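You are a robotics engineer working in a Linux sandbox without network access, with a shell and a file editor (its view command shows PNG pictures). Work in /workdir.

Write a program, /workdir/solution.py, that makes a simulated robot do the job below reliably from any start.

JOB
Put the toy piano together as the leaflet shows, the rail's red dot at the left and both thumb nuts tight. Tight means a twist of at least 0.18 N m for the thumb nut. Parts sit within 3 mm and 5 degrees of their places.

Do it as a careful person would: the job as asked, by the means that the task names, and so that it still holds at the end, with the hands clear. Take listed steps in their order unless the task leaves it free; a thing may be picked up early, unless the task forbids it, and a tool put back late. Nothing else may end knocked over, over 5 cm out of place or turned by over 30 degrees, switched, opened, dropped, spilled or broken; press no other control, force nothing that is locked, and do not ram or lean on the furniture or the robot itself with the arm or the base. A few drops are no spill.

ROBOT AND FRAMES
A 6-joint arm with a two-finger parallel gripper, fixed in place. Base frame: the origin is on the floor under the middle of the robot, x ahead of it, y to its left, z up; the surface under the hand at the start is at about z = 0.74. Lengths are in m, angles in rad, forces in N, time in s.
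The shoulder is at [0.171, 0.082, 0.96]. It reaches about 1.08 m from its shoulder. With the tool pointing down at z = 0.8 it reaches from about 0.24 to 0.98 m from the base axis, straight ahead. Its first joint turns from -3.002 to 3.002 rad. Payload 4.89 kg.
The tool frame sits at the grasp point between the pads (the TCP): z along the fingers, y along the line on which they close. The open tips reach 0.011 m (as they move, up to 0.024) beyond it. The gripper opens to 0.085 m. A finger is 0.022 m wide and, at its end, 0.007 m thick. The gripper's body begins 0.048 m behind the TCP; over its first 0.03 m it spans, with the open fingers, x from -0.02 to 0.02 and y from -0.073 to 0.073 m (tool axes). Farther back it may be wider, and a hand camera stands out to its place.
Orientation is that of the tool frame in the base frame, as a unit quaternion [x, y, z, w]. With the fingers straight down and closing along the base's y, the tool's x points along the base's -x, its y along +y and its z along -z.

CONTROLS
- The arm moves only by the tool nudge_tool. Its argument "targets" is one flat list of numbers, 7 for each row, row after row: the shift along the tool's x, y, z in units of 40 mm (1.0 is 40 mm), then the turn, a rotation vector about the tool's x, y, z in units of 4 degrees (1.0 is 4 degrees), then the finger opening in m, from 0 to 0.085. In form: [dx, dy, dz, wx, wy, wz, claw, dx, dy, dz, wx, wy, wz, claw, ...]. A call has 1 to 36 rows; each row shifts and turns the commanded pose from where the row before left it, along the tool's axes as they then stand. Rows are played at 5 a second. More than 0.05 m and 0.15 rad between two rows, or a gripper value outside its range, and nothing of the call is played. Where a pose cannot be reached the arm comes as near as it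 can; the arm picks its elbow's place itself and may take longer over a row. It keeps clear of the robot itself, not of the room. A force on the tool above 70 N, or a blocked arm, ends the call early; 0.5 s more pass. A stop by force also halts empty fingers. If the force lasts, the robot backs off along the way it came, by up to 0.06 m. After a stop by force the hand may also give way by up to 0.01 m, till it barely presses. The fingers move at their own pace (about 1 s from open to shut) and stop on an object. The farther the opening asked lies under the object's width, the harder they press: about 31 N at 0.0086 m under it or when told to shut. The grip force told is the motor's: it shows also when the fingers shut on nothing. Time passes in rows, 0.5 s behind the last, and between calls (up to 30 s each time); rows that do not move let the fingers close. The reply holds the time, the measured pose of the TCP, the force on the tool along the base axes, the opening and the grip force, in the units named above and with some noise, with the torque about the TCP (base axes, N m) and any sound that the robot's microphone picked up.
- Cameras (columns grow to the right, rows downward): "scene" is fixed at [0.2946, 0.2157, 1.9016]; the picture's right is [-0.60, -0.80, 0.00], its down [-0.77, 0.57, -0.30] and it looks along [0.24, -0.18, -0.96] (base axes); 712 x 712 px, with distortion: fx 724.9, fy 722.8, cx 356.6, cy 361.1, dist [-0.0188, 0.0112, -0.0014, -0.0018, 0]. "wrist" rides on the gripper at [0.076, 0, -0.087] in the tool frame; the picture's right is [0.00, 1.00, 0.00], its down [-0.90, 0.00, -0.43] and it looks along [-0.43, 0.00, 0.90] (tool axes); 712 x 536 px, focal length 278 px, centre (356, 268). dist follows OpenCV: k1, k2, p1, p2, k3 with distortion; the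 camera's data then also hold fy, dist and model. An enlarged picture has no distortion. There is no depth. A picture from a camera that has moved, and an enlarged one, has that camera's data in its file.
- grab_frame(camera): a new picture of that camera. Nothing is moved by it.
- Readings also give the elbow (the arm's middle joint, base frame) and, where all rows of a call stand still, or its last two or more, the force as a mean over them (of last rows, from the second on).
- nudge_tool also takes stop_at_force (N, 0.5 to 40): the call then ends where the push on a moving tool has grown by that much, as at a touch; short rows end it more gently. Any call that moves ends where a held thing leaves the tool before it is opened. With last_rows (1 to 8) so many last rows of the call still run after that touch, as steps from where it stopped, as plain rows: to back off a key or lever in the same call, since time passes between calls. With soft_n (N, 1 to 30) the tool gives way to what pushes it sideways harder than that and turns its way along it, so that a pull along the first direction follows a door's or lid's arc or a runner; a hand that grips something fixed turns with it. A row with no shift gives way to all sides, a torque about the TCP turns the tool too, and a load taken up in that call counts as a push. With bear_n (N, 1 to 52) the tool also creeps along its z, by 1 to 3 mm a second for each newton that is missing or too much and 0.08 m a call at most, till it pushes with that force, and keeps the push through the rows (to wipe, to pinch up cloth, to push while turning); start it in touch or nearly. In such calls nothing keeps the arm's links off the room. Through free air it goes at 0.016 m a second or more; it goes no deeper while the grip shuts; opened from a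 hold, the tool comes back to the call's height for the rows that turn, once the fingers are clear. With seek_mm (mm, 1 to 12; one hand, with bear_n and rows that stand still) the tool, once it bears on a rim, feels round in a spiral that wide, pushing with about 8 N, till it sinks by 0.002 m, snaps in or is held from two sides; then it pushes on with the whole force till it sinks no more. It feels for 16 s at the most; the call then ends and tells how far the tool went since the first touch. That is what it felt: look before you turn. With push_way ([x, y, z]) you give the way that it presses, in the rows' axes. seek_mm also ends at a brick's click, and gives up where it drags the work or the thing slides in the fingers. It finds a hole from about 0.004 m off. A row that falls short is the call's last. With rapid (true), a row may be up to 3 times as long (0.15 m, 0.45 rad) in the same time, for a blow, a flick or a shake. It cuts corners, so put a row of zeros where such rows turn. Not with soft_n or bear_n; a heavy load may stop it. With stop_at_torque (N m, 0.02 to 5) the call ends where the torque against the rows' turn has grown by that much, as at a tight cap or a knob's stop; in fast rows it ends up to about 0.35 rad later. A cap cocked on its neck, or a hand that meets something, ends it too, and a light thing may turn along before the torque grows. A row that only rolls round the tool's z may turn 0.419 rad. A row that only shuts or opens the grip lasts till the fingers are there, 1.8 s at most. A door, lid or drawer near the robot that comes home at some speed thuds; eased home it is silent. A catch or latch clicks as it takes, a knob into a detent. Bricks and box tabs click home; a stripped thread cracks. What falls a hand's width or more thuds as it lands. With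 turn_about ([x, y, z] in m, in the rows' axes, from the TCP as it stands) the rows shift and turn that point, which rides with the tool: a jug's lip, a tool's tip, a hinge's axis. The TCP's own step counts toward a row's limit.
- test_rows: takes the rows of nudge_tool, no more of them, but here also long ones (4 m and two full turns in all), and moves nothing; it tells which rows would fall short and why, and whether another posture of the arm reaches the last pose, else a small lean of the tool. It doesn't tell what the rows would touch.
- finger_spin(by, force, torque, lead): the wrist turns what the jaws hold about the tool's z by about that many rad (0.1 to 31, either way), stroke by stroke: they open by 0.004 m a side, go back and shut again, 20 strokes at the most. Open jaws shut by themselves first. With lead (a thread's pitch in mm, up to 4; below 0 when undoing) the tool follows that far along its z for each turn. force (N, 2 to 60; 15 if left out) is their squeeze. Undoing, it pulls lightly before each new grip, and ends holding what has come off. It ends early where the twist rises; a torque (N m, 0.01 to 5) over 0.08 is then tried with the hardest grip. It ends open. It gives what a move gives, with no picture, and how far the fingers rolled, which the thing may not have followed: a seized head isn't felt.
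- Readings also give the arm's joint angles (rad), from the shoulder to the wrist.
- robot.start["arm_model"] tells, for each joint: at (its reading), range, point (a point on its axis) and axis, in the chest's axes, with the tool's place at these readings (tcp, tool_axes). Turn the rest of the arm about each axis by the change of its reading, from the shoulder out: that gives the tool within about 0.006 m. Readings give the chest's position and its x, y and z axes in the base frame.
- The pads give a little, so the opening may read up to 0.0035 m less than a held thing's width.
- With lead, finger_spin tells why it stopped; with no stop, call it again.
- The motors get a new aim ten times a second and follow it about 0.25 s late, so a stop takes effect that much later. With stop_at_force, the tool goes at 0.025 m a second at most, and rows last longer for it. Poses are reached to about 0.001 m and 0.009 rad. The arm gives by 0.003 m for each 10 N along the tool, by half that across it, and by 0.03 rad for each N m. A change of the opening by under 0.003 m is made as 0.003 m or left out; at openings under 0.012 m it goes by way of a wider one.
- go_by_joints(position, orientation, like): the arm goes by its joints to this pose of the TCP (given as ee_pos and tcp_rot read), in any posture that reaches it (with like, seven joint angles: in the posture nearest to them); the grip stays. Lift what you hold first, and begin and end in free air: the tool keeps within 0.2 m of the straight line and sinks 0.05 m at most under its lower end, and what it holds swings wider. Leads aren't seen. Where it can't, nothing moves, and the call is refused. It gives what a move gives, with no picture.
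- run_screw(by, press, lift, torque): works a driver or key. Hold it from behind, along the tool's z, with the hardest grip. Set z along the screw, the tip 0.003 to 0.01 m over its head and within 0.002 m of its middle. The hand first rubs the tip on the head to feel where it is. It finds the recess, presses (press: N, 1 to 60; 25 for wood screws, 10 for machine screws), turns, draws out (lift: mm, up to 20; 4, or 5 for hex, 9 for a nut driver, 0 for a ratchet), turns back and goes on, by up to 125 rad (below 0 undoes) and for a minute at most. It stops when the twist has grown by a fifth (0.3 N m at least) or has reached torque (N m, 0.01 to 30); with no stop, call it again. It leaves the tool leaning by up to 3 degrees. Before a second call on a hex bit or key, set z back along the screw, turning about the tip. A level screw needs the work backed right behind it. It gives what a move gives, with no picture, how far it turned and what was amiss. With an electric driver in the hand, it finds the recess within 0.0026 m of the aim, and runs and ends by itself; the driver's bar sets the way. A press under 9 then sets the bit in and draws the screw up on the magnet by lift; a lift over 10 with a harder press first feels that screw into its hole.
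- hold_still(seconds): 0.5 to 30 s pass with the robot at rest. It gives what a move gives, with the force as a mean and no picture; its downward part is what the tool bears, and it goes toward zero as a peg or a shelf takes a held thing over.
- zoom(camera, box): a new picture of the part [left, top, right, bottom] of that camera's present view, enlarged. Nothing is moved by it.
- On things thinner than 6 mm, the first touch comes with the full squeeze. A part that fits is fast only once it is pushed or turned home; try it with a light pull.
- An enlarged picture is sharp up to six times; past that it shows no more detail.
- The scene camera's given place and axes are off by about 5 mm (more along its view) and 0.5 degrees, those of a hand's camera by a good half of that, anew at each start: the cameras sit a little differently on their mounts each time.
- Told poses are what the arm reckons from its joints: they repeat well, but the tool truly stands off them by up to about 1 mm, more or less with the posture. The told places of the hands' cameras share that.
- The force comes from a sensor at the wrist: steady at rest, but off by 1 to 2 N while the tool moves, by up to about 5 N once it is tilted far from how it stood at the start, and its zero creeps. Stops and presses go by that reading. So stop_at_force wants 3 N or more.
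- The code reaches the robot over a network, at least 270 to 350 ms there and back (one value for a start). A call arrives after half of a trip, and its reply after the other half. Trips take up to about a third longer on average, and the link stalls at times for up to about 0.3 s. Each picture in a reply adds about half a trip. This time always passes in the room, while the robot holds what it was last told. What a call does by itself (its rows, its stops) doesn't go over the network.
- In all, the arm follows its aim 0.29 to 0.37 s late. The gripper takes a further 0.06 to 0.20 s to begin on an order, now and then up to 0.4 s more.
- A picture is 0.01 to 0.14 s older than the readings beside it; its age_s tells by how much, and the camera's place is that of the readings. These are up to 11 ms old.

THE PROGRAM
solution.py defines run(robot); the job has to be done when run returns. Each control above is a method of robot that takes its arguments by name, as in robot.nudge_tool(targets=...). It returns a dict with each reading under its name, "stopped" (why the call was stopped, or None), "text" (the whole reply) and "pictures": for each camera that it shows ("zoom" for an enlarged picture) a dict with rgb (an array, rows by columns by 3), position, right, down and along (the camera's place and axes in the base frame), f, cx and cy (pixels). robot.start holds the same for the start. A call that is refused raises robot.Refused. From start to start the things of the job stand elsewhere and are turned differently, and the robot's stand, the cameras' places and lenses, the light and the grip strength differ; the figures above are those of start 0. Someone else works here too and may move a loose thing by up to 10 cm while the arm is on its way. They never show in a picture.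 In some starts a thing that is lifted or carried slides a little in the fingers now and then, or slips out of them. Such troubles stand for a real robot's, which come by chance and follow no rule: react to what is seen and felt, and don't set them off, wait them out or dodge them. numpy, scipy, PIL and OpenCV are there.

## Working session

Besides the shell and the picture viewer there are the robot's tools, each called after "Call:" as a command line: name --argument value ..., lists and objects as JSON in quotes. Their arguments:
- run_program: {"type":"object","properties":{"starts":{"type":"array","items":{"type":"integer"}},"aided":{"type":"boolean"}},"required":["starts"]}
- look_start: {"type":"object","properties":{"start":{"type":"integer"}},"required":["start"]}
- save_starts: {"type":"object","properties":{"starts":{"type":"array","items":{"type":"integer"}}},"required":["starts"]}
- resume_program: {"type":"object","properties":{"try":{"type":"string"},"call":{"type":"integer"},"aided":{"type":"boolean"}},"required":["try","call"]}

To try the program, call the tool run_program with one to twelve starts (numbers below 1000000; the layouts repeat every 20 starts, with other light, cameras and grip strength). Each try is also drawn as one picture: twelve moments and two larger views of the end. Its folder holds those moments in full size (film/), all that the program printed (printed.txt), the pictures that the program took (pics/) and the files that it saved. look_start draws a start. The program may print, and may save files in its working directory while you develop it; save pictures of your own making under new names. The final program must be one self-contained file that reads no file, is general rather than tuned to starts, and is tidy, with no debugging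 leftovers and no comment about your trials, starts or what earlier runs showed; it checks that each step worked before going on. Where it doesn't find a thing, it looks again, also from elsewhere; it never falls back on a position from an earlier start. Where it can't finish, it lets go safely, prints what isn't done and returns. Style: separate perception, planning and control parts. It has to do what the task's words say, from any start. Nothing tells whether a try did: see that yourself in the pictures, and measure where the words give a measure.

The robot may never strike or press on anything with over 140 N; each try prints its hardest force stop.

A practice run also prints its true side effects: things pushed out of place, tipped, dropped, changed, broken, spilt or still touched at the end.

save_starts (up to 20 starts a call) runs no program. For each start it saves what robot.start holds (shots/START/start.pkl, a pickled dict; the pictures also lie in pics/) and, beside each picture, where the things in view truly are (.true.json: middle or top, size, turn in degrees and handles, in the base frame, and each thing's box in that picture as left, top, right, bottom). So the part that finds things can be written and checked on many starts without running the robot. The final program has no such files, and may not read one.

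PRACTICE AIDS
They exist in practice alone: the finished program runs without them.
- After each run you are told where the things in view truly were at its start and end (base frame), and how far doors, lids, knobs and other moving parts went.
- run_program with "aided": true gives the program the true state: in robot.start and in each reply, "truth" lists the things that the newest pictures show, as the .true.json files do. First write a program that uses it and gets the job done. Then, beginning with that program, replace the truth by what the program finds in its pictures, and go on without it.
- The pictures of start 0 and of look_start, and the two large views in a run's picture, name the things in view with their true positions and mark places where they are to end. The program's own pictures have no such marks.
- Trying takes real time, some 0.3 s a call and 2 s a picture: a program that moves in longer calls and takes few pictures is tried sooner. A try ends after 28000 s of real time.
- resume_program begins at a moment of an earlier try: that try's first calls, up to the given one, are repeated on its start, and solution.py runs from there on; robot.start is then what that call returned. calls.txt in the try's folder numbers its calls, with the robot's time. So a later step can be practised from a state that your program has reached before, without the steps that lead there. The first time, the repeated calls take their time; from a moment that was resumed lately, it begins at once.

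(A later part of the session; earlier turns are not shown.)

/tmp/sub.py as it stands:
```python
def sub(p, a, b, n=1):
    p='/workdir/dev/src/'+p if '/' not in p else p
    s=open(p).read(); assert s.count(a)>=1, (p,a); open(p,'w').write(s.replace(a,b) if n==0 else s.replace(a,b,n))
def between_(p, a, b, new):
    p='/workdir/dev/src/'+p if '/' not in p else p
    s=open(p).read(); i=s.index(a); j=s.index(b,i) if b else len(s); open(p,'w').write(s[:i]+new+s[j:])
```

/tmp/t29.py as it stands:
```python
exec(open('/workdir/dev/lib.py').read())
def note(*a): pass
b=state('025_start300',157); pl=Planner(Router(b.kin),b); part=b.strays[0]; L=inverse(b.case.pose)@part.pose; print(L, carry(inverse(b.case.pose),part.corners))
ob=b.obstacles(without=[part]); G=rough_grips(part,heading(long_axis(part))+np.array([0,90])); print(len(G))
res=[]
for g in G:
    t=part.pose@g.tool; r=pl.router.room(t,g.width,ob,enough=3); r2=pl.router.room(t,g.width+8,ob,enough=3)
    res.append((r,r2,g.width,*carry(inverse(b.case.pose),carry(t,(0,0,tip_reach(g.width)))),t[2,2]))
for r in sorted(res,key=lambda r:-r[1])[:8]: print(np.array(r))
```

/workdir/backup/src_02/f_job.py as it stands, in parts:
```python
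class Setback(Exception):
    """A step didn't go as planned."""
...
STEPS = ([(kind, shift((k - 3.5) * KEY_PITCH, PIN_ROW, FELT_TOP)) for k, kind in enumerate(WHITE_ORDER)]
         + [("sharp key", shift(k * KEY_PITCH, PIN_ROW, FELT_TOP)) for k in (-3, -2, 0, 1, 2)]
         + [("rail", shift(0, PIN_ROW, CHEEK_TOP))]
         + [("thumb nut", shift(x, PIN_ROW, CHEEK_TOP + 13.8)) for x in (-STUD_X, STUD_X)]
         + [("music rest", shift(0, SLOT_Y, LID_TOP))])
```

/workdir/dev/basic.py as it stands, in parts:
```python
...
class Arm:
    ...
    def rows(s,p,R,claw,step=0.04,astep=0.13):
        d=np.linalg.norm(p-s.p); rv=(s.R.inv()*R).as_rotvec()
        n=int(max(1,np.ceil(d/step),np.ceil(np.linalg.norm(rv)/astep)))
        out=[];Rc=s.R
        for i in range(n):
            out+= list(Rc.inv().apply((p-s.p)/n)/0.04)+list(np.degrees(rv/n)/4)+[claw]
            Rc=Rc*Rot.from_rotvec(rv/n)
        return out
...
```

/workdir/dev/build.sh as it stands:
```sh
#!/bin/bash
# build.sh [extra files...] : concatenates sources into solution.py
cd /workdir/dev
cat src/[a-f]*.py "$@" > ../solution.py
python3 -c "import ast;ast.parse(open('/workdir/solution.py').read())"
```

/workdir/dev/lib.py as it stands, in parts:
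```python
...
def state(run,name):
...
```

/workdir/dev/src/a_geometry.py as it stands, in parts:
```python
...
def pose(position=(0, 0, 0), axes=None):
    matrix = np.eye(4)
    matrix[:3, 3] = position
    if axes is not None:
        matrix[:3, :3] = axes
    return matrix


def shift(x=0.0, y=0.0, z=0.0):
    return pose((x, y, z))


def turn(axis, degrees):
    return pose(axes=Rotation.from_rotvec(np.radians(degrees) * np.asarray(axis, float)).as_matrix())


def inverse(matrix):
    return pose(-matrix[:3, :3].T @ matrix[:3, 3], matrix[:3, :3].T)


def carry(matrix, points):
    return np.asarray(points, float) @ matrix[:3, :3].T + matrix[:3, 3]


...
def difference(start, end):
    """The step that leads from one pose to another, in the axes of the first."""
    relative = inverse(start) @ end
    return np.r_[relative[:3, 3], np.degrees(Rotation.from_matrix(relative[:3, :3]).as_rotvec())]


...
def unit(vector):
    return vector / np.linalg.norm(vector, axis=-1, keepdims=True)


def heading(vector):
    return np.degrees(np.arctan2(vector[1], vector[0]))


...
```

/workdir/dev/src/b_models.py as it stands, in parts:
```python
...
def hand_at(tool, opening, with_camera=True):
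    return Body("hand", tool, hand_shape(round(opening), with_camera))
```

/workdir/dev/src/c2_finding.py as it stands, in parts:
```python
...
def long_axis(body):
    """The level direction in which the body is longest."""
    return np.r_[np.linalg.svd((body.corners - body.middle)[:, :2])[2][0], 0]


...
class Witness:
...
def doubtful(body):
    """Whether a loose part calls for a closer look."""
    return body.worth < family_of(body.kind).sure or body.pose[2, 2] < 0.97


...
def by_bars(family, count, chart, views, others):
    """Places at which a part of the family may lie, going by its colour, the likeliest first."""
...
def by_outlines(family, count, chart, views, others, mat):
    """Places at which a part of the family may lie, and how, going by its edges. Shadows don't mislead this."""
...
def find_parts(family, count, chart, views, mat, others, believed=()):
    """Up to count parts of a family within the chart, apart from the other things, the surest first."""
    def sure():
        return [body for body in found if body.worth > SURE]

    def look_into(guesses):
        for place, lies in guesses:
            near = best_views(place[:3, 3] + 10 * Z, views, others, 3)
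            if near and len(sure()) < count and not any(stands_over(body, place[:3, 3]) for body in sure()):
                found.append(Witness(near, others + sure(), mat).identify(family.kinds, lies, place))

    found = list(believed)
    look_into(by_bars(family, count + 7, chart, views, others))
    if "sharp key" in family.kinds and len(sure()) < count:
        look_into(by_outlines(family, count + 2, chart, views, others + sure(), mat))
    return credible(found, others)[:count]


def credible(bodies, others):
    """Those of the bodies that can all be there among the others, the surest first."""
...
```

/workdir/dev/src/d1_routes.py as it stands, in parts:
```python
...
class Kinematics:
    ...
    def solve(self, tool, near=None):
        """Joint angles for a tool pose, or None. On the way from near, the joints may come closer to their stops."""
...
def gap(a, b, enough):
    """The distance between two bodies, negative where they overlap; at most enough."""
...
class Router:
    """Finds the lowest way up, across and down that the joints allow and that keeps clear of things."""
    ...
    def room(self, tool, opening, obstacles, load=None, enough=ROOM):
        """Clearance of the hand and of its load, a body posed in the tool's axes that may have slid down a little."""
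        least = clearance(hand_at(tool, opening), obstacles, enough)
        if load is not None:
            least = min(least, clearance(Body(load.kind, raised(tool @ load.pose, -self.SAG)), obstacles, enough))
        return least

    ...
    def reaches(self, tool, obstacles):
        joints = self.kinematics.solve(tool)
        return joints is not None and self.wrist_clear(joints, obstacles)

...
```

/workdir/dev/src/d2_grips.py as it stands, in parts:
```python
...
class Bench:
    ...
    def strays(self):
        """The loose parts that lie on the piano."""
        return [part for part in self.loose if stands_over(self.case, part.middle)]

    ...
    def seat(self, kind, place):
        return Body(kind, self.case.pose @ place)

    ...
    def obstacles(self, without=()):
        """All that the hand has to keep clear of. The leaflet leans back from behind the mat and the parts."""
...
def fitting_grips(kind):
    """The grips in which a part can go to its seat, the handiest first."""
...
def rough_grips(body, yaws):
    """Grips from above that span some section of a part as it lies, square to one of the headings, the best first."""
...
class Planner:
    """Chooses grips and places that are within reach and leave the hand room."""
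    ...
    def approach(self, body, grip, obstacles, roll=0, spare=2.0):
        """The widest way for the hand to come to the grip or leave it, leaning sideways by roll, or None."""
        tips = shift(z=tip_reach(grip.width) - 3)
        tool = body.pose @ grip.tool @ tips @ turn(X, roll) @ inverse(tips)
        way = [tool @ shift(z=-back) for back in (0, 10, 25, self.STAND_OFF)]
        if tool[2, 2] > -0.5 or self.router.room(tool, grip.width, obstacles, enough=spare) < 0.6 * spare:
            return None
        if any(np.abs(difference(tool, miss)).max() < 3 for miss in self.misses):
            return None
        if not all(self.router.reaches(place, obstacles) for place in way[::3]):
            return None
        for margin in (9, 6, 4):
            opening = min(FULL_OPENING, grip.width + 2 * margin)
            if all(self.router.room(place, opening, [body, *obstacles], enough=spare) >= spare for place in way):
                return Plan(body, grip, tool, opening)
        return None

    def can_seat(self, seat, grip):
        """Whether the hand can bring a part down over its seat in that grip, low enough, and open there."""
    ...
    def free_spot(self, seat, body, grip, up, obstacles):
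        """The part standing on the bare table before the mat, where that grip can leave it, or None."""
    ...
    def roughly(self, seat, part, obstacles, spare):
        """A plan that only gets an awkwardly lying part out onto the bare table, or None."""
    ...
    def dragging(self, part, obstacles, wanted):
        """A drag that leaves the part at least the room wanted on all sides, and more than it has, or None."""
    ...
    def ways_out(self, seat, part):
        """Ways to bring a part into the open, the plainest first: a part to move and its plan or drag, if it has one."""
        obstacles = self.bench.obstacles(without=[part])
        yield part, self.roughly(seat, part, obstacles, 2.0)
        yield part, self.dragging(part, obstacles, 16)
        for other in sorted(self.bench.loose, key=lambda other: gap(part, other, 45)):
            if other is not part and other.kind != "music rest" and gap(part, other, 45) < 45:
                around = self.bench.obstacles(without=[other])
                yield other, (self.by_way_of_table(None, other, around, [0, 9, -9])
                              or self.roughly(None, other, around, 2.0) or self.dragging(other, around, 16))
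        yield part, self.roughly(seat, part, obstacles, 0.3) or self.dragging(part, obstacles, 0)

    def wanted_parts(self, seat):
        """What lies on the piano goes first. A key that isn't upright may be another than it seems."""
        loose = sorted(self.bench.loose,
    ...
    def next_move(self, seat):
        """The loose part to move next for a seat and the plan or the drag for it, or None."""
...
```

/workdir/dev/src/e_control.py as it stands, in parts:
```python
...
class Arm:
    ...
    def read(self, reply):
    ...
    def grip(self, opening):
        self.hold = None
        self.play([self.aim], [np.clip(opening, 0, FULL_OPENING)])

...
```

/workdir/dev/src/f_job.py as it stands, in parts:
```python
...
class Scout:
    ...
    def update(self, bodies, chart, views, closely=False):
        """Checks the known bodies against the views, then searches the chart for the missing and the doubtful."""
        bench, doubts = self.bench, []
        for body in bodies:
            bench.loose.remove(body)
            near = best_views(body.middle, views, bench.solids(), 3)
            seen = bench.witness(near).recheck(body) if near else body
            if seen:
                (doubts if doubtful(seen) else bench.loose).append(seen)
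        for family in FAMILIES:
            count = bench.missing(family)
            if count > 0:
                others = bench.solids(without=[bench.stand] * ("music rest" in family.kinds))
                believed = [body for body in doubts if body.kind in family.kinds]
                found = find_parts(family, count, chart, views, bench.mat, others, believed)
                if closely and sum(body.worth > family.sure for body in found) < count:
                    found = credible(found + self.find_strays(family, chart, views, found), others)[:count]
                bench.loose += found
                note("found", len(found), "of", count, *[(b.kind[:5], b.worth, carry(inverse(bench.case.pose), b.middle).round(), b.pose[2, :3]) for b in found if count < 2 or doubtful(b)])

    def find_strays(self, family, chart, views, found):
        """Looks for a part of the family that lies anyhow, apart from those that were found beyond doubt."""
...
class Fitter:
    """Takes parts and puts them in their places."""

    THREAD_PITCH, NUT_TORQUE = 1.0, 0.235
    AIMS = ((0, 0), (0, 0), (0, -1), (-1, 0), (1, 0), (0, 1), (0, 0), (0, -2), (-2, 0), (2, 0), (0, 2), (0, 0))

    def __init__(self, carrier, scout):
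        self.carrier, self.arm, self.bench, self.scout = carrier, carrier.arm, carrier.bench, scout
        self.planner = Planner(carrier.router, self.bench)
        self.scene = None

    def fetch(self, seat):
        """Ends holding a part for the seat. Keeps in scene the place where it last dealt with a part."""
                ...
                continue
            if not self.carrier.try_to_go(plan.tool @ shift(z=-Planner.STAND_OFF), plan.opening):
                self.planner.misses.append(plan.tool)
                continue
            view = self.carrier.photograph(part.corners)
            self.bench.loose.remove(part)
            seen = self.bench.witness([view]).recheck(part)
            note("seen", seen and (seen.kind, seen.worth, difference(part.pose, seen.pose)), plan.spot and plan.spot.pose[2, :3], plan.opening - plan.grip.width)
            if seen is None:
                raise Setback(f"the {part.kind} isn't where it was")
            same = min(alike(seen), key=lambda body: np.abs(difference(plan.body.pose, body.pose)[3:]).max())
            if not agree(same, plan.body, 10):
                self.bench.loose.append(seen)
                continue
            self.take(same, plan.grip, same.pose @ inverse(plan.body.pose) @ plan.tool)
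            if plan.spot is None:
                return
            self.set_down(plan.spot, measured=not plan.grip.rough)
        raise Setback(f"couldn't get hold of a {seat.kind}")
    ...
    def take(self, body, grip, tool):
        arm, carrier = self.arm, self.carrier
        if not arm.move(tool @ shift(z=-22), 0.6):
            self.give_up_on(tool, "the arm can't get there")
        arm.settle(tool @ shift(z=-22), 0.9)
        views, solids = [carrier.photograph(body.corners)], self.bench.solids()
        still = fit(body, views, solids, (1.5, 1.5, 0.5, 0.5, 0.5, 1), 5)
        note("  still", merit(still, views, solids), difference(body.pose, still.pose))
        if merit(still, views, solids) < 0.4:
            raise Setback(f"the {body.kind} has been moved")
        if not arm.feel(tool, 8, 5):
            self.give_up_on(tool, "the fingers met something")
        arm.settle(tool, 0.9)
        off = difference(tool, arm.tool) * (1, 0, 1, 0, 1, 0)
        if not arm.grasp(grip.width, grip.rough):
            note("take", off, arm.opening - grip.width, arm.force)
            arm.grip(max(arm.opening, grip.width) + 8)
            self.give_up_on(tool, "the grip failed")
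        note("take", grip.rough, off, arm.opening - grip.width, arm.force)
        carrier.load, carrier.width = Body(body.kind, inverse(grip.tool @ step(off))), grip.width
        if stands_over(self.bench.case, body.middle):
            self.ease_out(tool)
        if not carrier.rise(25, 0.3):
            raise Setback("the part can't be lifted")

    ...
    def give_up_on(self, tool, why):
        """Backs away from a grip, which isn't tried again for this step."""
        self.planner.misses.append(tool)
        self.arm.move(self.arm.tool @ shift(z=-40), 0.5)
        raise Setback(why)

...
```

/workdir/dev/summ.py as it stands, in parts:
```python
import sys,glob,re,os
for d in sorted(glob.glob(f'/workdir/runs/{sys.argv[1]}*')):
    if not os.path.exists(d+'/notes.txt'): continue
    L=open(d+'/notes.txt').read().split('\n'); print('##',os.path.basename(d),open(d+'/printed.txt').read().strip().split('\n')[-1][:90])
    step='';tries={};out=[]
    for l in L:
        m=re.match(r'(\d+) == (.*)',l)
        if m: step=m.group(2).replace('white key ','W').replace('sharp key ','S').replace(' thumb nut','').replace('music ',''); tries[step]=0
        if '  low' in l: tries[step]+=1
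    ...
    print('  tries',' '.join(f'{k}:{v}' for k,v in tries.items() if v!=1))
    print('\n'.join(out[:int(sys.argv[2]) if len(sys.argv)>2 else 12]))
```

View /tmp/a.png

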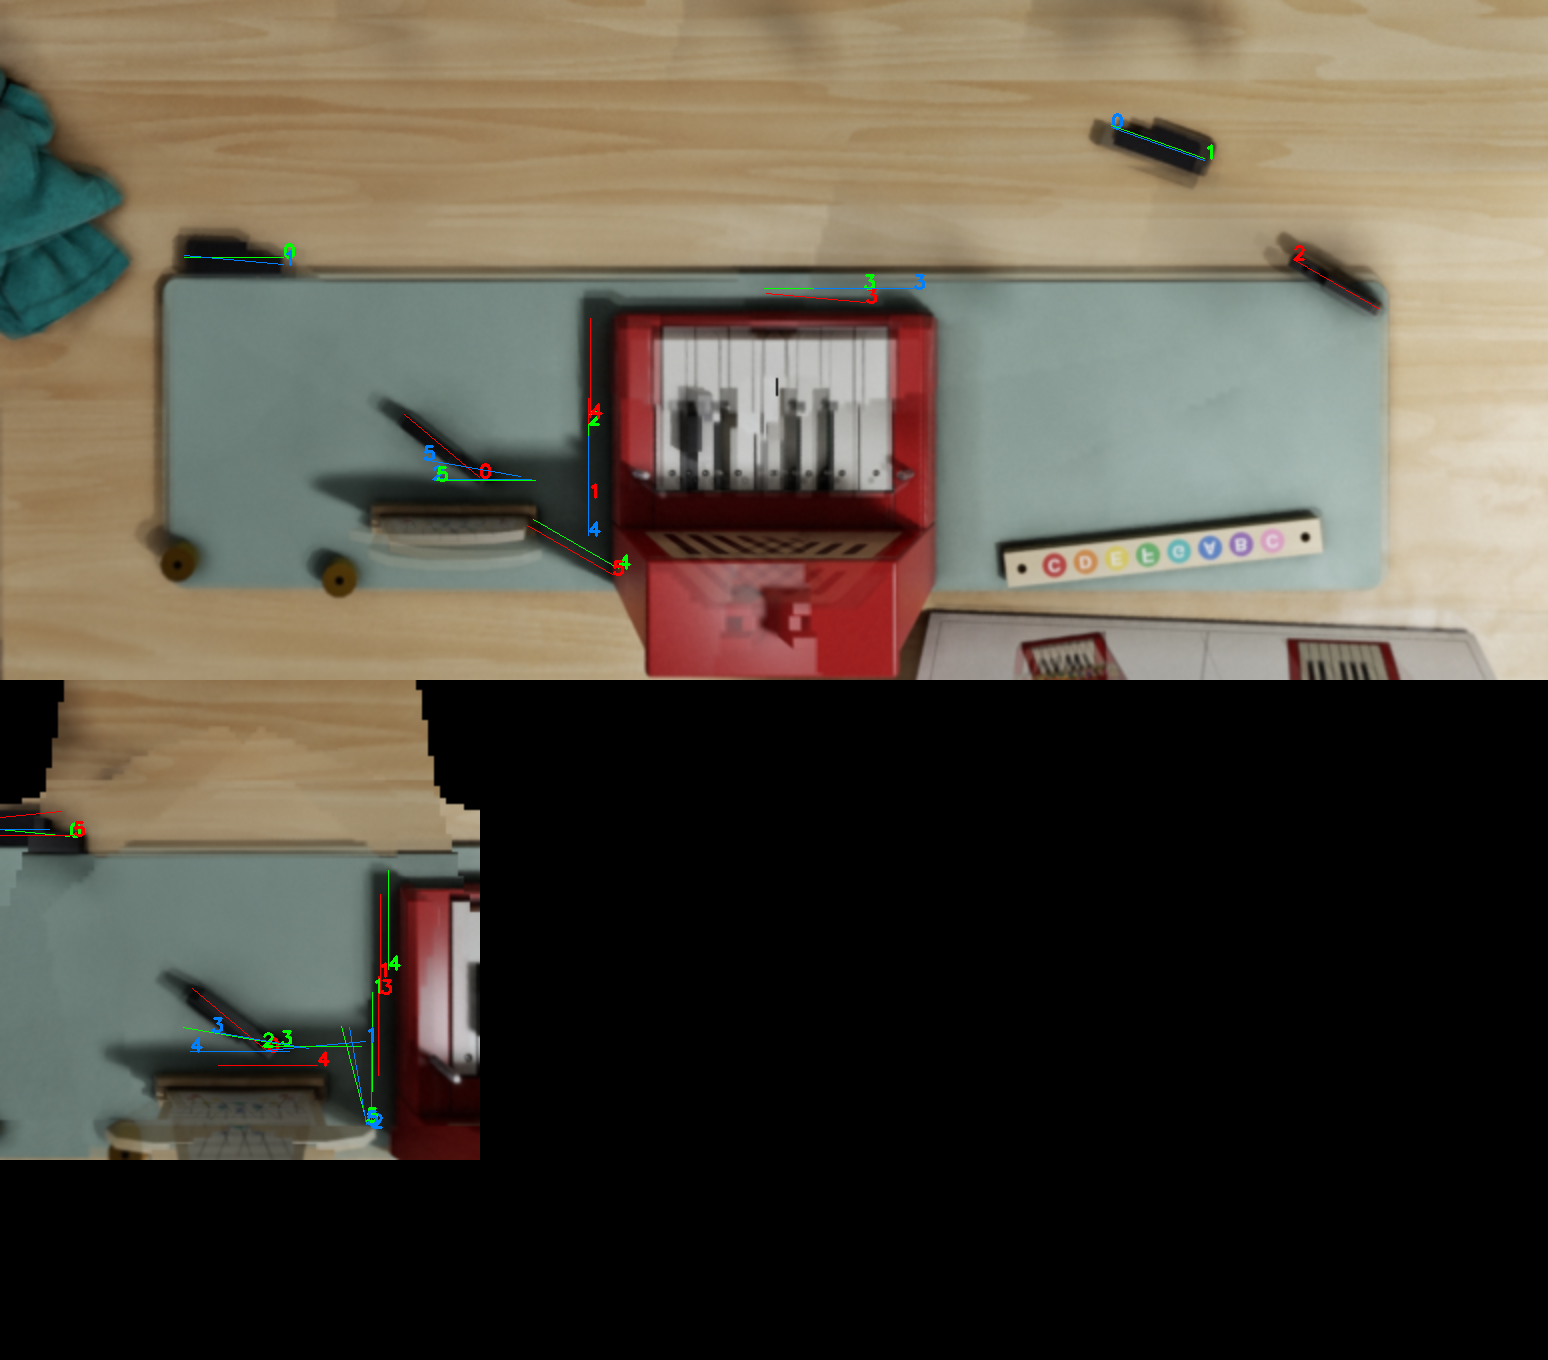

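```bash
cd /workdir/dev; python3 - <<'E'
exec(open('/tmp/sub.py').read())
sub('c2_finding.py','''    look_into(by_bars(family, count + 7, chart, views, others))
    if "sharp key" in family.kinds and len(sure()) < count:
        look_into(by_outlines(family, count + 2, chart, views, others + sure(), mat))
''','''    if "sharp key" in family.kinds:
        look_into(by_outlines(family, count + 2, chart, views, others, mat))
    if len(sure()) < count:
        look_into(by_bars(family, count + 7, chart, views, others))
''')
sub('f_job.py','''                    found = credible(found + self.find_strays(family, chart, views, found), others)[:count]
''','''                    found = credible(found + self.find_strays(family, chart, views, found), others)[:count]
                    found = [body for body in found if body.worth > 0.55]
''')
sub('f_job.py','''            if seen is None:
                raise Setback(f"the {part.kind} isn't where it was")''','''            if seen is None:
                self.planner.misses.append(plan.tool)
                raise Setback(f"the {part.kind} isn't where it was")''')
sub('f_job.py','''            raise Setback(f"the {body.kind} has been moved")''','''            self.give_up_on(tool, f"the {body.kind} has been moved")''')
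E
cd ..; python3 dev/summ.py 025 0 | grep tries; python3 dev/summ.py 024 0 | grep tries;  python3 dev/summ.py 023 0 | grep tries; grep -A14 "== sharp key 3" runs/025_start305/notes.txt | cut -c1-170; python3 /tmp/t29.py 2>&1 | tail -5
```

```text
  tries W6:0
  tries S3:0
  tries S4:2
  tries S2:6 S4:2 S5:0
  tries W3:3
  tries W3:2
  tries S5:0
  tries W4:2 S1:2 S5:5
  tries S2:4 S4:2
  tries S1:6 S4:2
  tries S4:3 rail:0
  tries S4:9
  tries S5:8
  tries rail:0
  tries S2:2 left:2
  tries 
  tries W2:2 drop W4:0 drop W8:0 drop S2:0 drop left:0 drop S4:0
  tries W1:5 W2:2 drop W3:0 drop W8:0 drop S3:0 drop left:0 drop S5:0
  tries W1:2 W4:0 drop W6:0 drop W8:0 drop S2:0 drop left:0 drop S4:0
  tries W2:2 drop W3:0 drop W8:0 drop S2:0 drop left:0 drop S4:0
  tries W2:2 drop W5:0 drop W8:0 drop S3:0 drop left:0 drop S4:0
  tries W1:20 drop W4:0 drop W8:0 drop S3:0 drop left:0 drop S4:0
  tries W2:2 drop W4:0 drop W8:0 drop S3:0 drop left:0 drop S5:0
  tries W1:4 W2:3 W4:3 drop W6:0 drop W8:0 drop S3:0 drop left:0 drop S5:0
  tries W1:2 drop W7:0 drop W8:0 drop S1:0 drop left:0 drop S4:0
  tries W2:4 drop W5:0 drop W8:0 drop S3:0 drop left:0 drop S4:0
253 == sharp key 3
255 seen sharp key 0.83 [0.44 -0.30 0.02 -0.01 -0.04 -0.49] None 18.00
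257   still 0.81 [-0.01 -0.03 -0.02 -0.04 0.01 -0.00]
259 take False [0.6 0.0 0.2 0.0 -0.1 -0.0] -0.10 [1.5 0.1 0.2]
261 SETBACK-INJECT sharp key [1.0 -12.3 62.5]
261 SETBACK the part was let go (test)
268 piano 0.69 [-0.14 0.04 0.13 -0.00 -0.00 -0.03]
278 found 1 of 1 sharp 0.74 [3.0 -14.0 47.0] [0.1 -0.0 1.0]
280 seen sharp key 0.85 [-0.03 -0.34 0.04 0.03 -0.04 0.20] None 18.00
283   still 0.83 [0.28 -0.38 -0.09 -0.04 -0.00 -0.01]
285 take False [-0.5 0.0 -0.3 0.0 -0.3 0.0] -0.10 [2.0 0.2 0.8]
288   held 0.74 [-0.06 -0.09 -0.02 -0.03 0.24 -0.09] [1.3 0.3 0.5]
288   case 0.68 0.22 [0.03 0.06 0.02 0.00 -0.00 0.03]
290   low [0.3 -0.1 11.2 0.2 -0.1 11.2] [1.1 0.6 0.8] [-0.09 0.13 -0.02]
291   held 0.78 [-0.6 -0.1 0.5 0.3 0.0 0.1] [1.1 0.6 0.8]
[  3.     2.82  27.22  67.24 -99.5   30.47  -0.87]
[  2.27   2.76  27.22  67.8  -96.25  30.85  -0.71]
[  2.27   2.76  27.22  67.8  -96.25  30.85  -0.71]
[  3.     2.67  27.22  68.   -95.1   33.04  -0.87]
[  3.     2.67  27.22  68.   -95.1   33.04  -0.87]
```

```bash
cd /workdir; cat > /tmp/t33.py <<'E'
import glob,re,os
for d in sorted(glob.glob('/workdir/runs/02[45]*')+glob.glob('/workdir/runs/01[6-9]*')+glob.glob('/workdir/runs/02[0-2]*')):
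    if not os.path.exists(d+'/notes.txt'): continue
    step='';rows=[]
    def flush():
        if len(rows)>2 and 'sharp' in step: print(os.path.basename(d),step,len(rows)); [print('    ',r) for r in rows[:9]]
    for l in open(d+'/notes.txt'):
        m=re.match(r'(\d+) == (.*)',l)
        if m: flush(); step=m.group(2); rows=[]
        if '  low' in l: rows.append(re.sub(' +',' ',l.strip()))
    flush()
E
python3 /tmp/t33.py | cut -c1-130 | tail -75
```

```text
     338 low True 8 False [0.1 -0.1 17.5 0.1 -0.1 17.7] [-0.2 -0.3 0.7] [0.05 -0.02 0.00]
     343 low True 4 False [0.3 -0.0 17.4 0.3 -0.0 17.4] [-0.3 -0.3 1.0] [0.01 -0.05 0.01]
     354 low True 5 False [-0.4 -0.3 16.8 -0.1 -0.3 16.7] [0.0 -0.3 1.4] [-0.03 -0.02 0.01]
     364 low False 9 False [0.1 0.1 16.9 0.4 0.1 16.8] [0.0 -0.3 0.7] [-0.02 0.00 0.01]
     373 low True 3 False [-0.6 -0.4 16.6 -0.6 -0.4 16.6] [0.1 -0.3 0.6] [0.01 0.00 0.00]
     383 low False 9 False [0.0 0.9 17.1 0.1 0.9 16.8] [-0.5 0.4 1.5] [-0.07 -0.04 -0.01]
     392 low True 3 False [0.1 0.0 16.6 0.1 0.0 16.5] [-0.2 0.2 1.1] [-0.05 -0.05 -0.01]
     395 low True 2 False [0.1 -0.2 16.7 0.1 -0.2 16.6] [-0.6 -0.7 0.7] [0.05 -0.11 0.00]
     404 low True 3 False [0.9 -0.0 16.8 0.9 -0.0 16.7] [-0.2 -0.3 0.6] [0.02 0.00 0.00]
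020_start207 sharp key 5 3
     519 low True 4 False [-0.1 -0.6 15.9 -0.2 -0.6 16.0] [-1.2 1.3 -0.5] [-0.01 -0.03 -0.01]
     522 low True 2 False [0.1 -0.6 15.6 0.2 -0.6 15.7] [-0.4 0.4 0.9] [0.05 -0.05 0.00]
     529 low True 1 True [-0.3 -0.4 12.0 -0.5 -0.4 12.0] [-0.6 0.8 0.8] [-0.07 -0.03 0.01]
020_start213 sharp key 5 3
     295 low True 8 False [-0.7 0.4 16.8 -0.9 0.4 16.6] [0.8 -0.4 0.8] [0.06 0.08 0.00]
     300 low True 4 False [0.4 -0.3 14.3 0.3 -0.3 14.4] [0.7 0.2 0.4] [0.05 0.01 0.02]
     313 low True 7 True [0.2 0.2 11.7 0.0 0.2 11.5] [0.6 0.1 0.4] [0.04 0.03 0.01]
020_start216 sharp key 4 39
     388 low True 1 False [0.1 0.6 18.2 0.1 0.6 17.9] [0.2 0.0 1.6] [-0.05 -0.01 0.01]
     393 low True 4 False [-0.3 0.2 18.1 -0.2 0.2 18.3] [-0.3 -0.6 1.5] [0.07 -0.05 -0.01]
     400 low True 1 False [-0.3 0.1 18.3 -0.3 0.1 18.2] [-0.1 0.1 1.1] [-0.07 -0.04 0.01]
     406 low True 5 False [0.7 -0.6 17.5 0.7 -0.6 17.7] [-0.1 -0.1 1.3] [0.01 -0.05 0.00]
     420 low True 8 False [-1.1 -0.7 17.4 -1.1 -0.7 17.6] [-0.2 -0.3 1.6] [0.00 -0.06 0.00]
     425 low True 4 False [0.1 0.7 17.9 0.1 0.7 17.9] [-0.3 -0.3 1.5] [0.01 -0.06 -0.01]
     432 low True 1 False [-0.0 -0.4 17.4 -0.2 -0.4 17.7] [0.1 -0.5 1.7] [-0.02 -0.04 0.01]
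     437 low True 4 False [-0.2 0.2 17.5 -0.3 0.2 17.6] [-0.1 0.1 2.0] [-0.01 0.02 0.00]
     446 low True 3 False [0.9 0.1 16.8 0.8 0.1 16.7] [-0.1 -0.2 2.1] [-0.06 -0.06 0.00]
024_start240 sharp key 2 4
     245 low [-0.0 -0.3 17.5 0.2 -0.3 17.6] [0.1 -0.8 1.5] [0.14 0.01 0.00]
     251 low [0.1 -0.2 17.5 0.3 -0.2 17.2] [-0.2 -1.0 1.1] [0.16 -0.08 0.00]
     261 low [-0.2 -0.2 17.6 -0.1 -0.2 17.7] [-0.3 -0.6 0.5] [0.10 -0.03 0.00]
     265 low [-0.3 -0.7 11.7 -0.6 -0.7 11.7] [0.6 -0.7 0.4] [0.10 0.03 0.01]
024_start241 sharp key 1 6
     204 low [0.2 -0.3 15.6 0.4 -0.3 16.0] [0.7 0.3 0.2] [-0.04 0.09 0.02]
     208 low [0.2 -0.7 16.1 -0.1 -0.7 15.9] [0.00 0.30 0.20] [-0.04 0.00 0.00]
     218 low [0.5 -1.6 15.8 0.2 -1.5 15.6] [0.1 0.7 0.1] [-0.08 0.03 0.00]
     228 low [-0.1 -0.9 16.6 0.0 -0.9 16.7] [0.2 0.7 0.5] [-0.10 0.03 0.02]
     233 low [0.8 -0.3 16.1 0.7 -0.3 15.9] [0.0 0.7 1.1] [-0.11 0.00 0.01]
     238 low [-0.1 0.1 11.9 -0.2 0.1 12.0] [0.00 0.50 -0.20] [-0.10 -0.01 0.02]
024_start243 sharp key 4 3
     297 low [0.1 -0.3 15.2 0.1 -0.3 15.4] [-1.6 0.6 -0.6] [-0.09 -0.24 0.02]
     306 low [-0.0 -0.4 15.7 0.1 -0.4 15.6] [-1.5 0.4 -1.2] [-0.06 -0.23 0.01]
     311 low [-0.2 -1.4 15.1 -0.0 -1.4 15.3] [-1.4 0.7 -1.3] [-0.09 -0.22 0.01]
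024_start244 sharp key 4 9
     368 low [0.5 -0.7 11.2 0.5 -0.7 11.0] [0.7 -2.8 16.6] [-0.03 0.00 0.01]
     374 low [-0.5 -1.0 13.4 -0.3 -1.0 13.2] [0.0 -0.6 1.0] [0.08 0.04 0.02]
     380 low [0.1 -1.2 14.4 -0.2 -1.2 14.2] [0.1 -1.0 1.2] [0.13 0.06 0.01]
     386 low [-0.4 -1.5 15.2 -0.4 -1.5 15.2] [-0.2 -0.7 0.8] [0.09 0.00 0.02]
     392 low [0.9 0.1 13.6 0.9 0.1 13.5] [-0.1 -0.6 0.8] [0.03 -0.01 0.00]
     399 low [0.6 -0.0 14.8 0.7 -0.0 14.9] [-0.1 -0.5 0.6] [0.06 -0.01 0.00]
     404 low [0.4 0.1 14.5 0.4 0.1 14.4] [0.20 -0.40 0.50] [0.03 0.03 0.00]
     415 low [-0.4 -1.1 14.6 -0.5 -0.9 14.5] [-0.30 -0.30 0.30] [0.05 -0.04 -0.01]
     426 low [-0.5 0.3 13.8 -0.4 1.3 14.0] [-0.2 0.0 1.3] [-0.01 0.02 -0.01]
024_start246 sharp key 5 8
     255 low [0.2 -0.6 17.1 0.4 -0.6 16.9] [0.50 -0.10 0.10] [0.03 0.06 0.02]
     260 low [0.4 -0.6 16.5 0.3 -0.6 16.6] [0.9 -0.6 0.0] [0.10 0.13 0.01]
     270 low [0.1 -1.8 16.8 -0.1 -1.8 16.9] [0.10 -0.50 -0.20] [0.09 0.02 0.00]
     280 low [-0.6 -0.9 16.6 -0.5 -0.9 16.6] [0.3 -0.9 -0.6] [0.14 0.05 0.01]
     290 low [0.3 -0.2 16.3 0.6 -0.2 16.4] [0.6 -0.5 0.1] [0.08 0.10 0.01]
     294 low [0.5 0.4 16.6 0.2 0.4 16.3] [0.6 -0.7 0.2] [0.09 0.06 0.01]
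     298 low [-0.2 -0.9 17.0 -0.1 -1.2 17.2] [0.30 -0.40 0.40] [0.07 0.08 0.02]
     308 low [-0.3 -2.0 19.3 -0.8 -3.3 19.3] [0.20 -0.40 -0.10] [0.06 0.02 0.02]
025_start307 sharp key 2 6
     491 low [0.7 -1.1 16.4 0.3 -1.1 16.7] [0.40 0.40 0.10] [-0.07 0.08 0.04]
     501 low [0.5 -0.6 16.6 0.6 -0.6 16.6] [0.8 0.1 0.4] [-0.02 0.14 0.05]
     506 low [0.3 -0.6 17.3 0.4 -0.6 17.3] [0.7 0.2 0.6] [-0.04 0.12 0.05]
     511 low [-0.9 -0.7 16.6 -0.9 -0.7 16.8] [1.0 0.5 0.4] [-0.08 0.16 0.03]
     515 low [0.6 -0.2 17.4 0.6 -0.2 17.0] [0.9 0.3 0.3] [-0.06 0.12 0.04]
     519 low [-0.2 0.0 11.2 -0.1 0.0 11.4] [1.1 0.3 0.4] [-0.03 0.14 0.04]
025_start316 sharp key 5 5
     420 low [0.5 -0.4 16.9 0.4 -0.4 17.0] [-0.1 -0.1 0.9] [0.01 0.01 0.02]
     430 low [0.3 -0.2 16.3 0.2 -0.2 16.3] [0.0 -0.2 0.7] [0.02 0.02 0.02]
     434 low [-0.1 -0.2 13.9 -0.1 -0.2 13.9] [1.7 -2.4 -0.6] [-0.03 -0.14 0.03]
     445 low [-0.6 -1.1 17.2 -0.8 -1.1 17.0] [-0.5 -0.1 1.3] [0.05 -0.06 0.02]
     449 low [0.3 0.2 12.0 0.5 0.2 11.9] [2.5 0.7 1.7] [0.09 -0.09 0.00]
```

```bash
cd /workdir/dev; python3 - <<'E'
exec(open('/tmp/sub.py').read())
sub('f_job.py','AIMS = ((0, 0), (0, 0), (0, -1), (-1, 0), (1, 0), (0, 1), (0, 0), (0, -2), (-2, 0), (2, 0), (0, 2), (0, 0))','AIMS = ((0, 0), (0, 1), (0, 0), (0, -1), (-1, 0), (1, 0), (0, 1), (0, -2), (-2, 0), (2, 0), (0, 2), (0, 0))')
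E
cat > /tmp/t34.py <<'E'
exec(open('/workdir/dev/lib.py').read())
def note(*a): pass
b=state('025_start300',157)
print(len(b.seated),[(p.kind,round(p.worth,2),carry(inverse(b.case.pose),p.middle).round(),p.pose[2,:3]) for p in b.loose if doubtful(p)])
P=Planner(Router(b.kin),b); _,kind,place=STEPS[len(b.seated)]
t=time.time(); m=P.next_move(b.seat(kind,place)); print(time.time()-t, m and (m[0].kind,type(m[1]).__name__, getattr(m[1],'spot',None) and m[1].spot.pose[2,:3], getattr(m[1],'grip',None) and m[1].grip.rough))
E
python3 /tmp/t34.py; grep -n "SETBACK" ../runs/025_start300/notes.txt | head
```

```text
5 [('twin-notched key', np.float64(0.88), array([ 77., -44.,  36.]), array([0.78, 0.01, 0.63]))]
2.2356905937194824 None
62:137 SETBACK-INJECT twin-notched key [35.0 -36.8 87.9]
63:137 SETBACK the part was let go (test)
66:154 SETBACK there is no twin-notched key that can be taken
70:195 SETBACK there is no twin-notched key that can be taken
74:236 SETBACK there is no twin-notched key that can be taken
78:277 SETBACK there is no twin-notched key that can be taken
82:328 SETBACK there is no twin-notched key that can be taken
86:369 SETBACK there is no twin-notched key that can be taken
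90:410 SETBACK there is no twin-notched key that can be taken
```

```bash
cd /workdir/dev; cat > /tmp/t34.py <<'E'
exec(open('/workdir/dev/lib.py').read())
def note(*a): pass
b=state('025_start300',157)
P=Planner(Router(b.kin),b); _,kind,place=STEPS[len(b.seated)]; seat=b.seat(kind,place)
part=b.strays[0]; L=inverse(b.case.pose)@part.pose; print(L)
obs=b.obstacles(without=[part]); P.final_grips=[g for g in fitting_grips(kind) if P.can_seat(seat,g)]
yaws=heading(long_axis(part))+np.array([0,90]); G=rough_grips(part,yaws); print(len(G))
ok=[g for g in G if P.approach(part,g,obs,spare=0.3)]; print(len(ok))
up=part.pose[2,:3]; ups=[unit(up*(np.arange(3)!=1)+1e-3),up]
for g in ok[:8]:
    print(g.width,difference(b.case.pose@turn(X,180),part.pose@g.tool),[P.free_spot(seat,part,g,w,obs) is not None for w in ups],[P.free_spot(None,part,g,w,obs) is not None for w in ups])
best=sorted((P.router.room(part.pose@g.tool,g.width+8,obs,enough=3),k) for k,g in enumerate(G))[-5:]; print(best)
for r,k in best: print(G[k].width,difference(b.case.pose@turn(X,180),part.pose@G[k].tool),[(o.kind,round(gap(hand_at(part.pose@G[k].tool,G[k].width+8),o,3),1)) for o in obs+[part] if gap(hand_at(part.pose@G[k].tool,G[k].width+8),o,3)<3])
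E
python3 /tmp/t34.py
```

```text
[[ 0.62  0.17 -0.77 91.46]
 [-0.12  0.99  0.12  2.02]
 [ 0.78  0.01  0.63 31.75]
 [ 0.    0.    0.    1.  ]]
194
0
[(np.float64(2.761848104910971), 171), (np.float64(2.8214735467678054), 152), (np.float64(2.8214735467678054), 153), (np.float64(2.8283460092756485), 162), (np.float64(2.8283460092756485), 163)]
27.224112694110786 [ 64.97 112.59 -47.43  31.38  37.26 -75.71] [('case', np.float64(2.8))]
27.224028814917254 [ 65.24 111.05 -50.77  26.06 -21.96  97.29] [('case', np.float64(2.8)), ('twin-notched key', np.float64(2.9))]
27.224028814917254 [ 65.24 111.05 -50.77  20.97  24.89 -78.19] [('case', np.float64(2.8)), ('twin-notched key', np.float64(2.9))]
27.223777177336657 [ 64.48 115.43 -48.16  26.06 -21.96  97.29] [('case', np.float64(2.8))]
27.223777177336657 [ 64.48 115.43 -48.16  20.97  24.89 -78.19] [('case', np.float64(2.8))]
```

```bash
cd /workdir/dev; cat >> /tmp/t34.py <<'E'
C=collections.Counter()
for g in G:
    tool=part.pose@g.tool; way=[tool@shift(z=-k) for k in (0,10,25,55)]
    if P.router.room(tool,g.width,obs,enough=.3)<.18: C['room0']+=1; continue
    if not all(P.router.kinematics.solve(p) is not None for p in way[::3]): C['ik']+=1; print('ik',difference(b.case.pose@turn(X,180),tool)); continue
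    if not all(P.router.reaches(p,obs) for p in way[::3]): C['wrist']+=1; continue
    r=[P.router.room(p,g.width+8,[part]+obs,enough=3) for p in way]; C['way']+=1; print(np.round(r,1),difference(b.case.pose@turn(X,180),tool))
print(C, b.case.pose[:3,3],heading(b.case.pose[:3,0]))
E
python3 /tmp/t34.py | tail -40
```

```text
[[ 0.62  0.17 -0.77 91.46]
 [-0.12  0.99  0.12  2.02]
 [ 0.78  0.01  0.63 31.75]
 [ 0.    0.    0.    1.  ]]
194
0
[(np.float64(2.761848104910971), 171), (np.float64(2.8214735467678054), 152), (np.float64(2.8214735467678054), 153), (np.float64(2.8283460092756485), 162), (np.float64(2.8283460092756485), 163)]
27.224112694110786 [ 64.97 112.59 -47.43  31.38  37.26 -75.71] [('case', np.float64(2.8))]
27.224028814917254 [ 65.24 111.05 -50.77  26.06 -21.96  97.29] [('case', np.float64(2.8)), ('twin-notched key', np.float64(2.9))]
27.224028814917254 [ 65.24 111.05 -50.77  20.97  24.89 -78.19] [('case', np.float64(2.8)), ('twin-notched key', np.float64(2.9))]
27.223777177336657 [ 64.48 115.43 -48.16  26.06 -21.96  97.29] [('case', np.float64(2.8))]
27.223777177336657 [ 64.48 115.43 -48.16  20.97  24.89 -78.19] [('case', np.float64(2.8))]
[-3.   0.9  3.   3. ] [ 75.95  49.33 -51.91  -0.01  -0.02  99.84]
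[-3.   0.9  3.   3. ] [ 75.95  49.33 -51.91   0.02  -0.01 -80.16]
[-3.3  3.   3.   3. ] [ 77.67  39.41 -54.69 -13.07  10.97  99.2 ]
[-0.5  3.   3.   3. ] [ 76.28  55.46 -57.98  13.05 -11.01  99.2 ]
[-0.5  3.   3.   3. ] [ 76.28  55.46 -57.98  10.51  12.46 -79.67]
[-1.9  3.   3.   3. ] [ 75.92  49.49 -55.84  26.06 -21.96  97.29]
[-1.9  3.   3.   3. ] [ 75.92  49.49 -55.84  20.97  24.89 -78.19]
[-2.2  3.   3.   3. ] [ 76.89  43.9  -56.32  26.06 -21.96  97.29]
[-2.2  3.   3.   3. ] [ 76.89  43.9  -56.32  20.97  24.89 -78.19]
ik [ 75.83  50.01 -56.75  38.97 -32.82  94.1 ]
ik [ 75.83  50.01 -56.75  31.38  37.26 -75.71]
ik [ 66.   106.66 -53.35  26.06 -21.96  97.29]
ik [ 66.   106.66 -53.35  20.97  24.89 -78.19]
ik [ 65.24 111.05 -50.77  26.06 -21.96  97.29]
ik [ 65.24 111.05 -50.77  20.97  24.89 -78.19]
ik [ 65.6  109.01 -51.08  38.97 -32.82  94.1 ]
ik [ 65.6  109.01 -51.08  31.38  37.26 -75.71]
ik [ 64.48 115.43 -48.16  26.06 -21.96  97.29]
ik [ 64.48 115.43 -48.16  20.97  24.89 -78.19]
ik [ 64.97 112.59 -47.43  38.97 -32.82  94.1 ]
ik [ 64.97 112.59 -47.43  31.38  37.26 -75.71]
ik [ 63.93 118.59 -46.23  38.97 -32.82  94.1 ]
ik [ 63.93 118.59 -46.23  31.38  37.26 -75.71]
Counter({'room0': 171, 'ik': 14, 'way': 9}) [628.37  24.37 749.56] -89.91446464183416
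```

```bash
cd /workdir/dev; python3 - <<'E'
exec(open('/tmp/sub.py').read())
sub('d2_grips.py','''        yield part, self.roughly(seat, part, obstacles, 0.3) or self.dragging(part, obstacles, 0)
''','''        yield part, self.roughly(seat, part, obstacles, 0.3) or self.dragging(part, obstacles, 0)
        for graze in (1, 2.5, 4):
            yield part, self.roughly(seat, part, obstacles, -graze)
''')
sub('d2_grips.py','enough=spare) < 0.6 * spare:','enough=spare) < min(spare, 0.6 * spare):')
E
cat > /tmp/t34.py <<'E'
exec(open('/workdir/dev/lib.py').read())
def note(*a): pass
b=state('025_start300',157)
P=Planner(Router(b.kin),b); _,kind,place=STEPS[len(b.seated)]
for k in range(4):
    t=time.time(); m=P.next_move(b.seat(kind,place)); print(time.time()-t, m and (m[0].kind,type(m[1]).__name__, m[1].spot.pose[2,:3], m[1].grip.width,m[1].opening,difference(b.case.pose@turn(X,180),m[1].tool)))
    if not m: break
    P.misses.append(m[1].tool)
E
python3 /tmp/t34.py; ./build.sh devtools.py; mkdir -p ../backup/src_08; cp src/* ../backup/src_08/ 2>/dev/null
```

```text
2.590510129928589 ('twin-notched key', 'Plan', array([0.78, 0.  , 0.63]), np.float64(22.906688220681833), np.float64(40.90668822068183), array([ 76.28,  55.46, -57.98,  13.05, -11.01,  99.2 ]))
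2.1273138523101807 ('twin-notched key', 'Plan', array([0.78, 0.  , 0.63]), np.float64(22.906688220681833), np.float64(40.90668822068183), array([ 76.28,  55.46, -57.98,  10.51,  12.46, -79.67]))
2.5702764987945557 ('twin-notched key', 'Plan', array([0.78, 0.  , 0.63]), np.float64(20.166287270217477), np.float64(38.16628727021748), array([ 77.08,  42.8 , -56.71,  38.97, -32.82,  94.1 ]))
2.599785804748535 ('twin-notched key', 'Plan', array([0.78, 0.  , 0.63]), np.float64(20.166287270217477), np.float64(38.16628727021748), array([ 77.08,  42.8 , -56.71,  31.38,  37.26, -75.71]))
```

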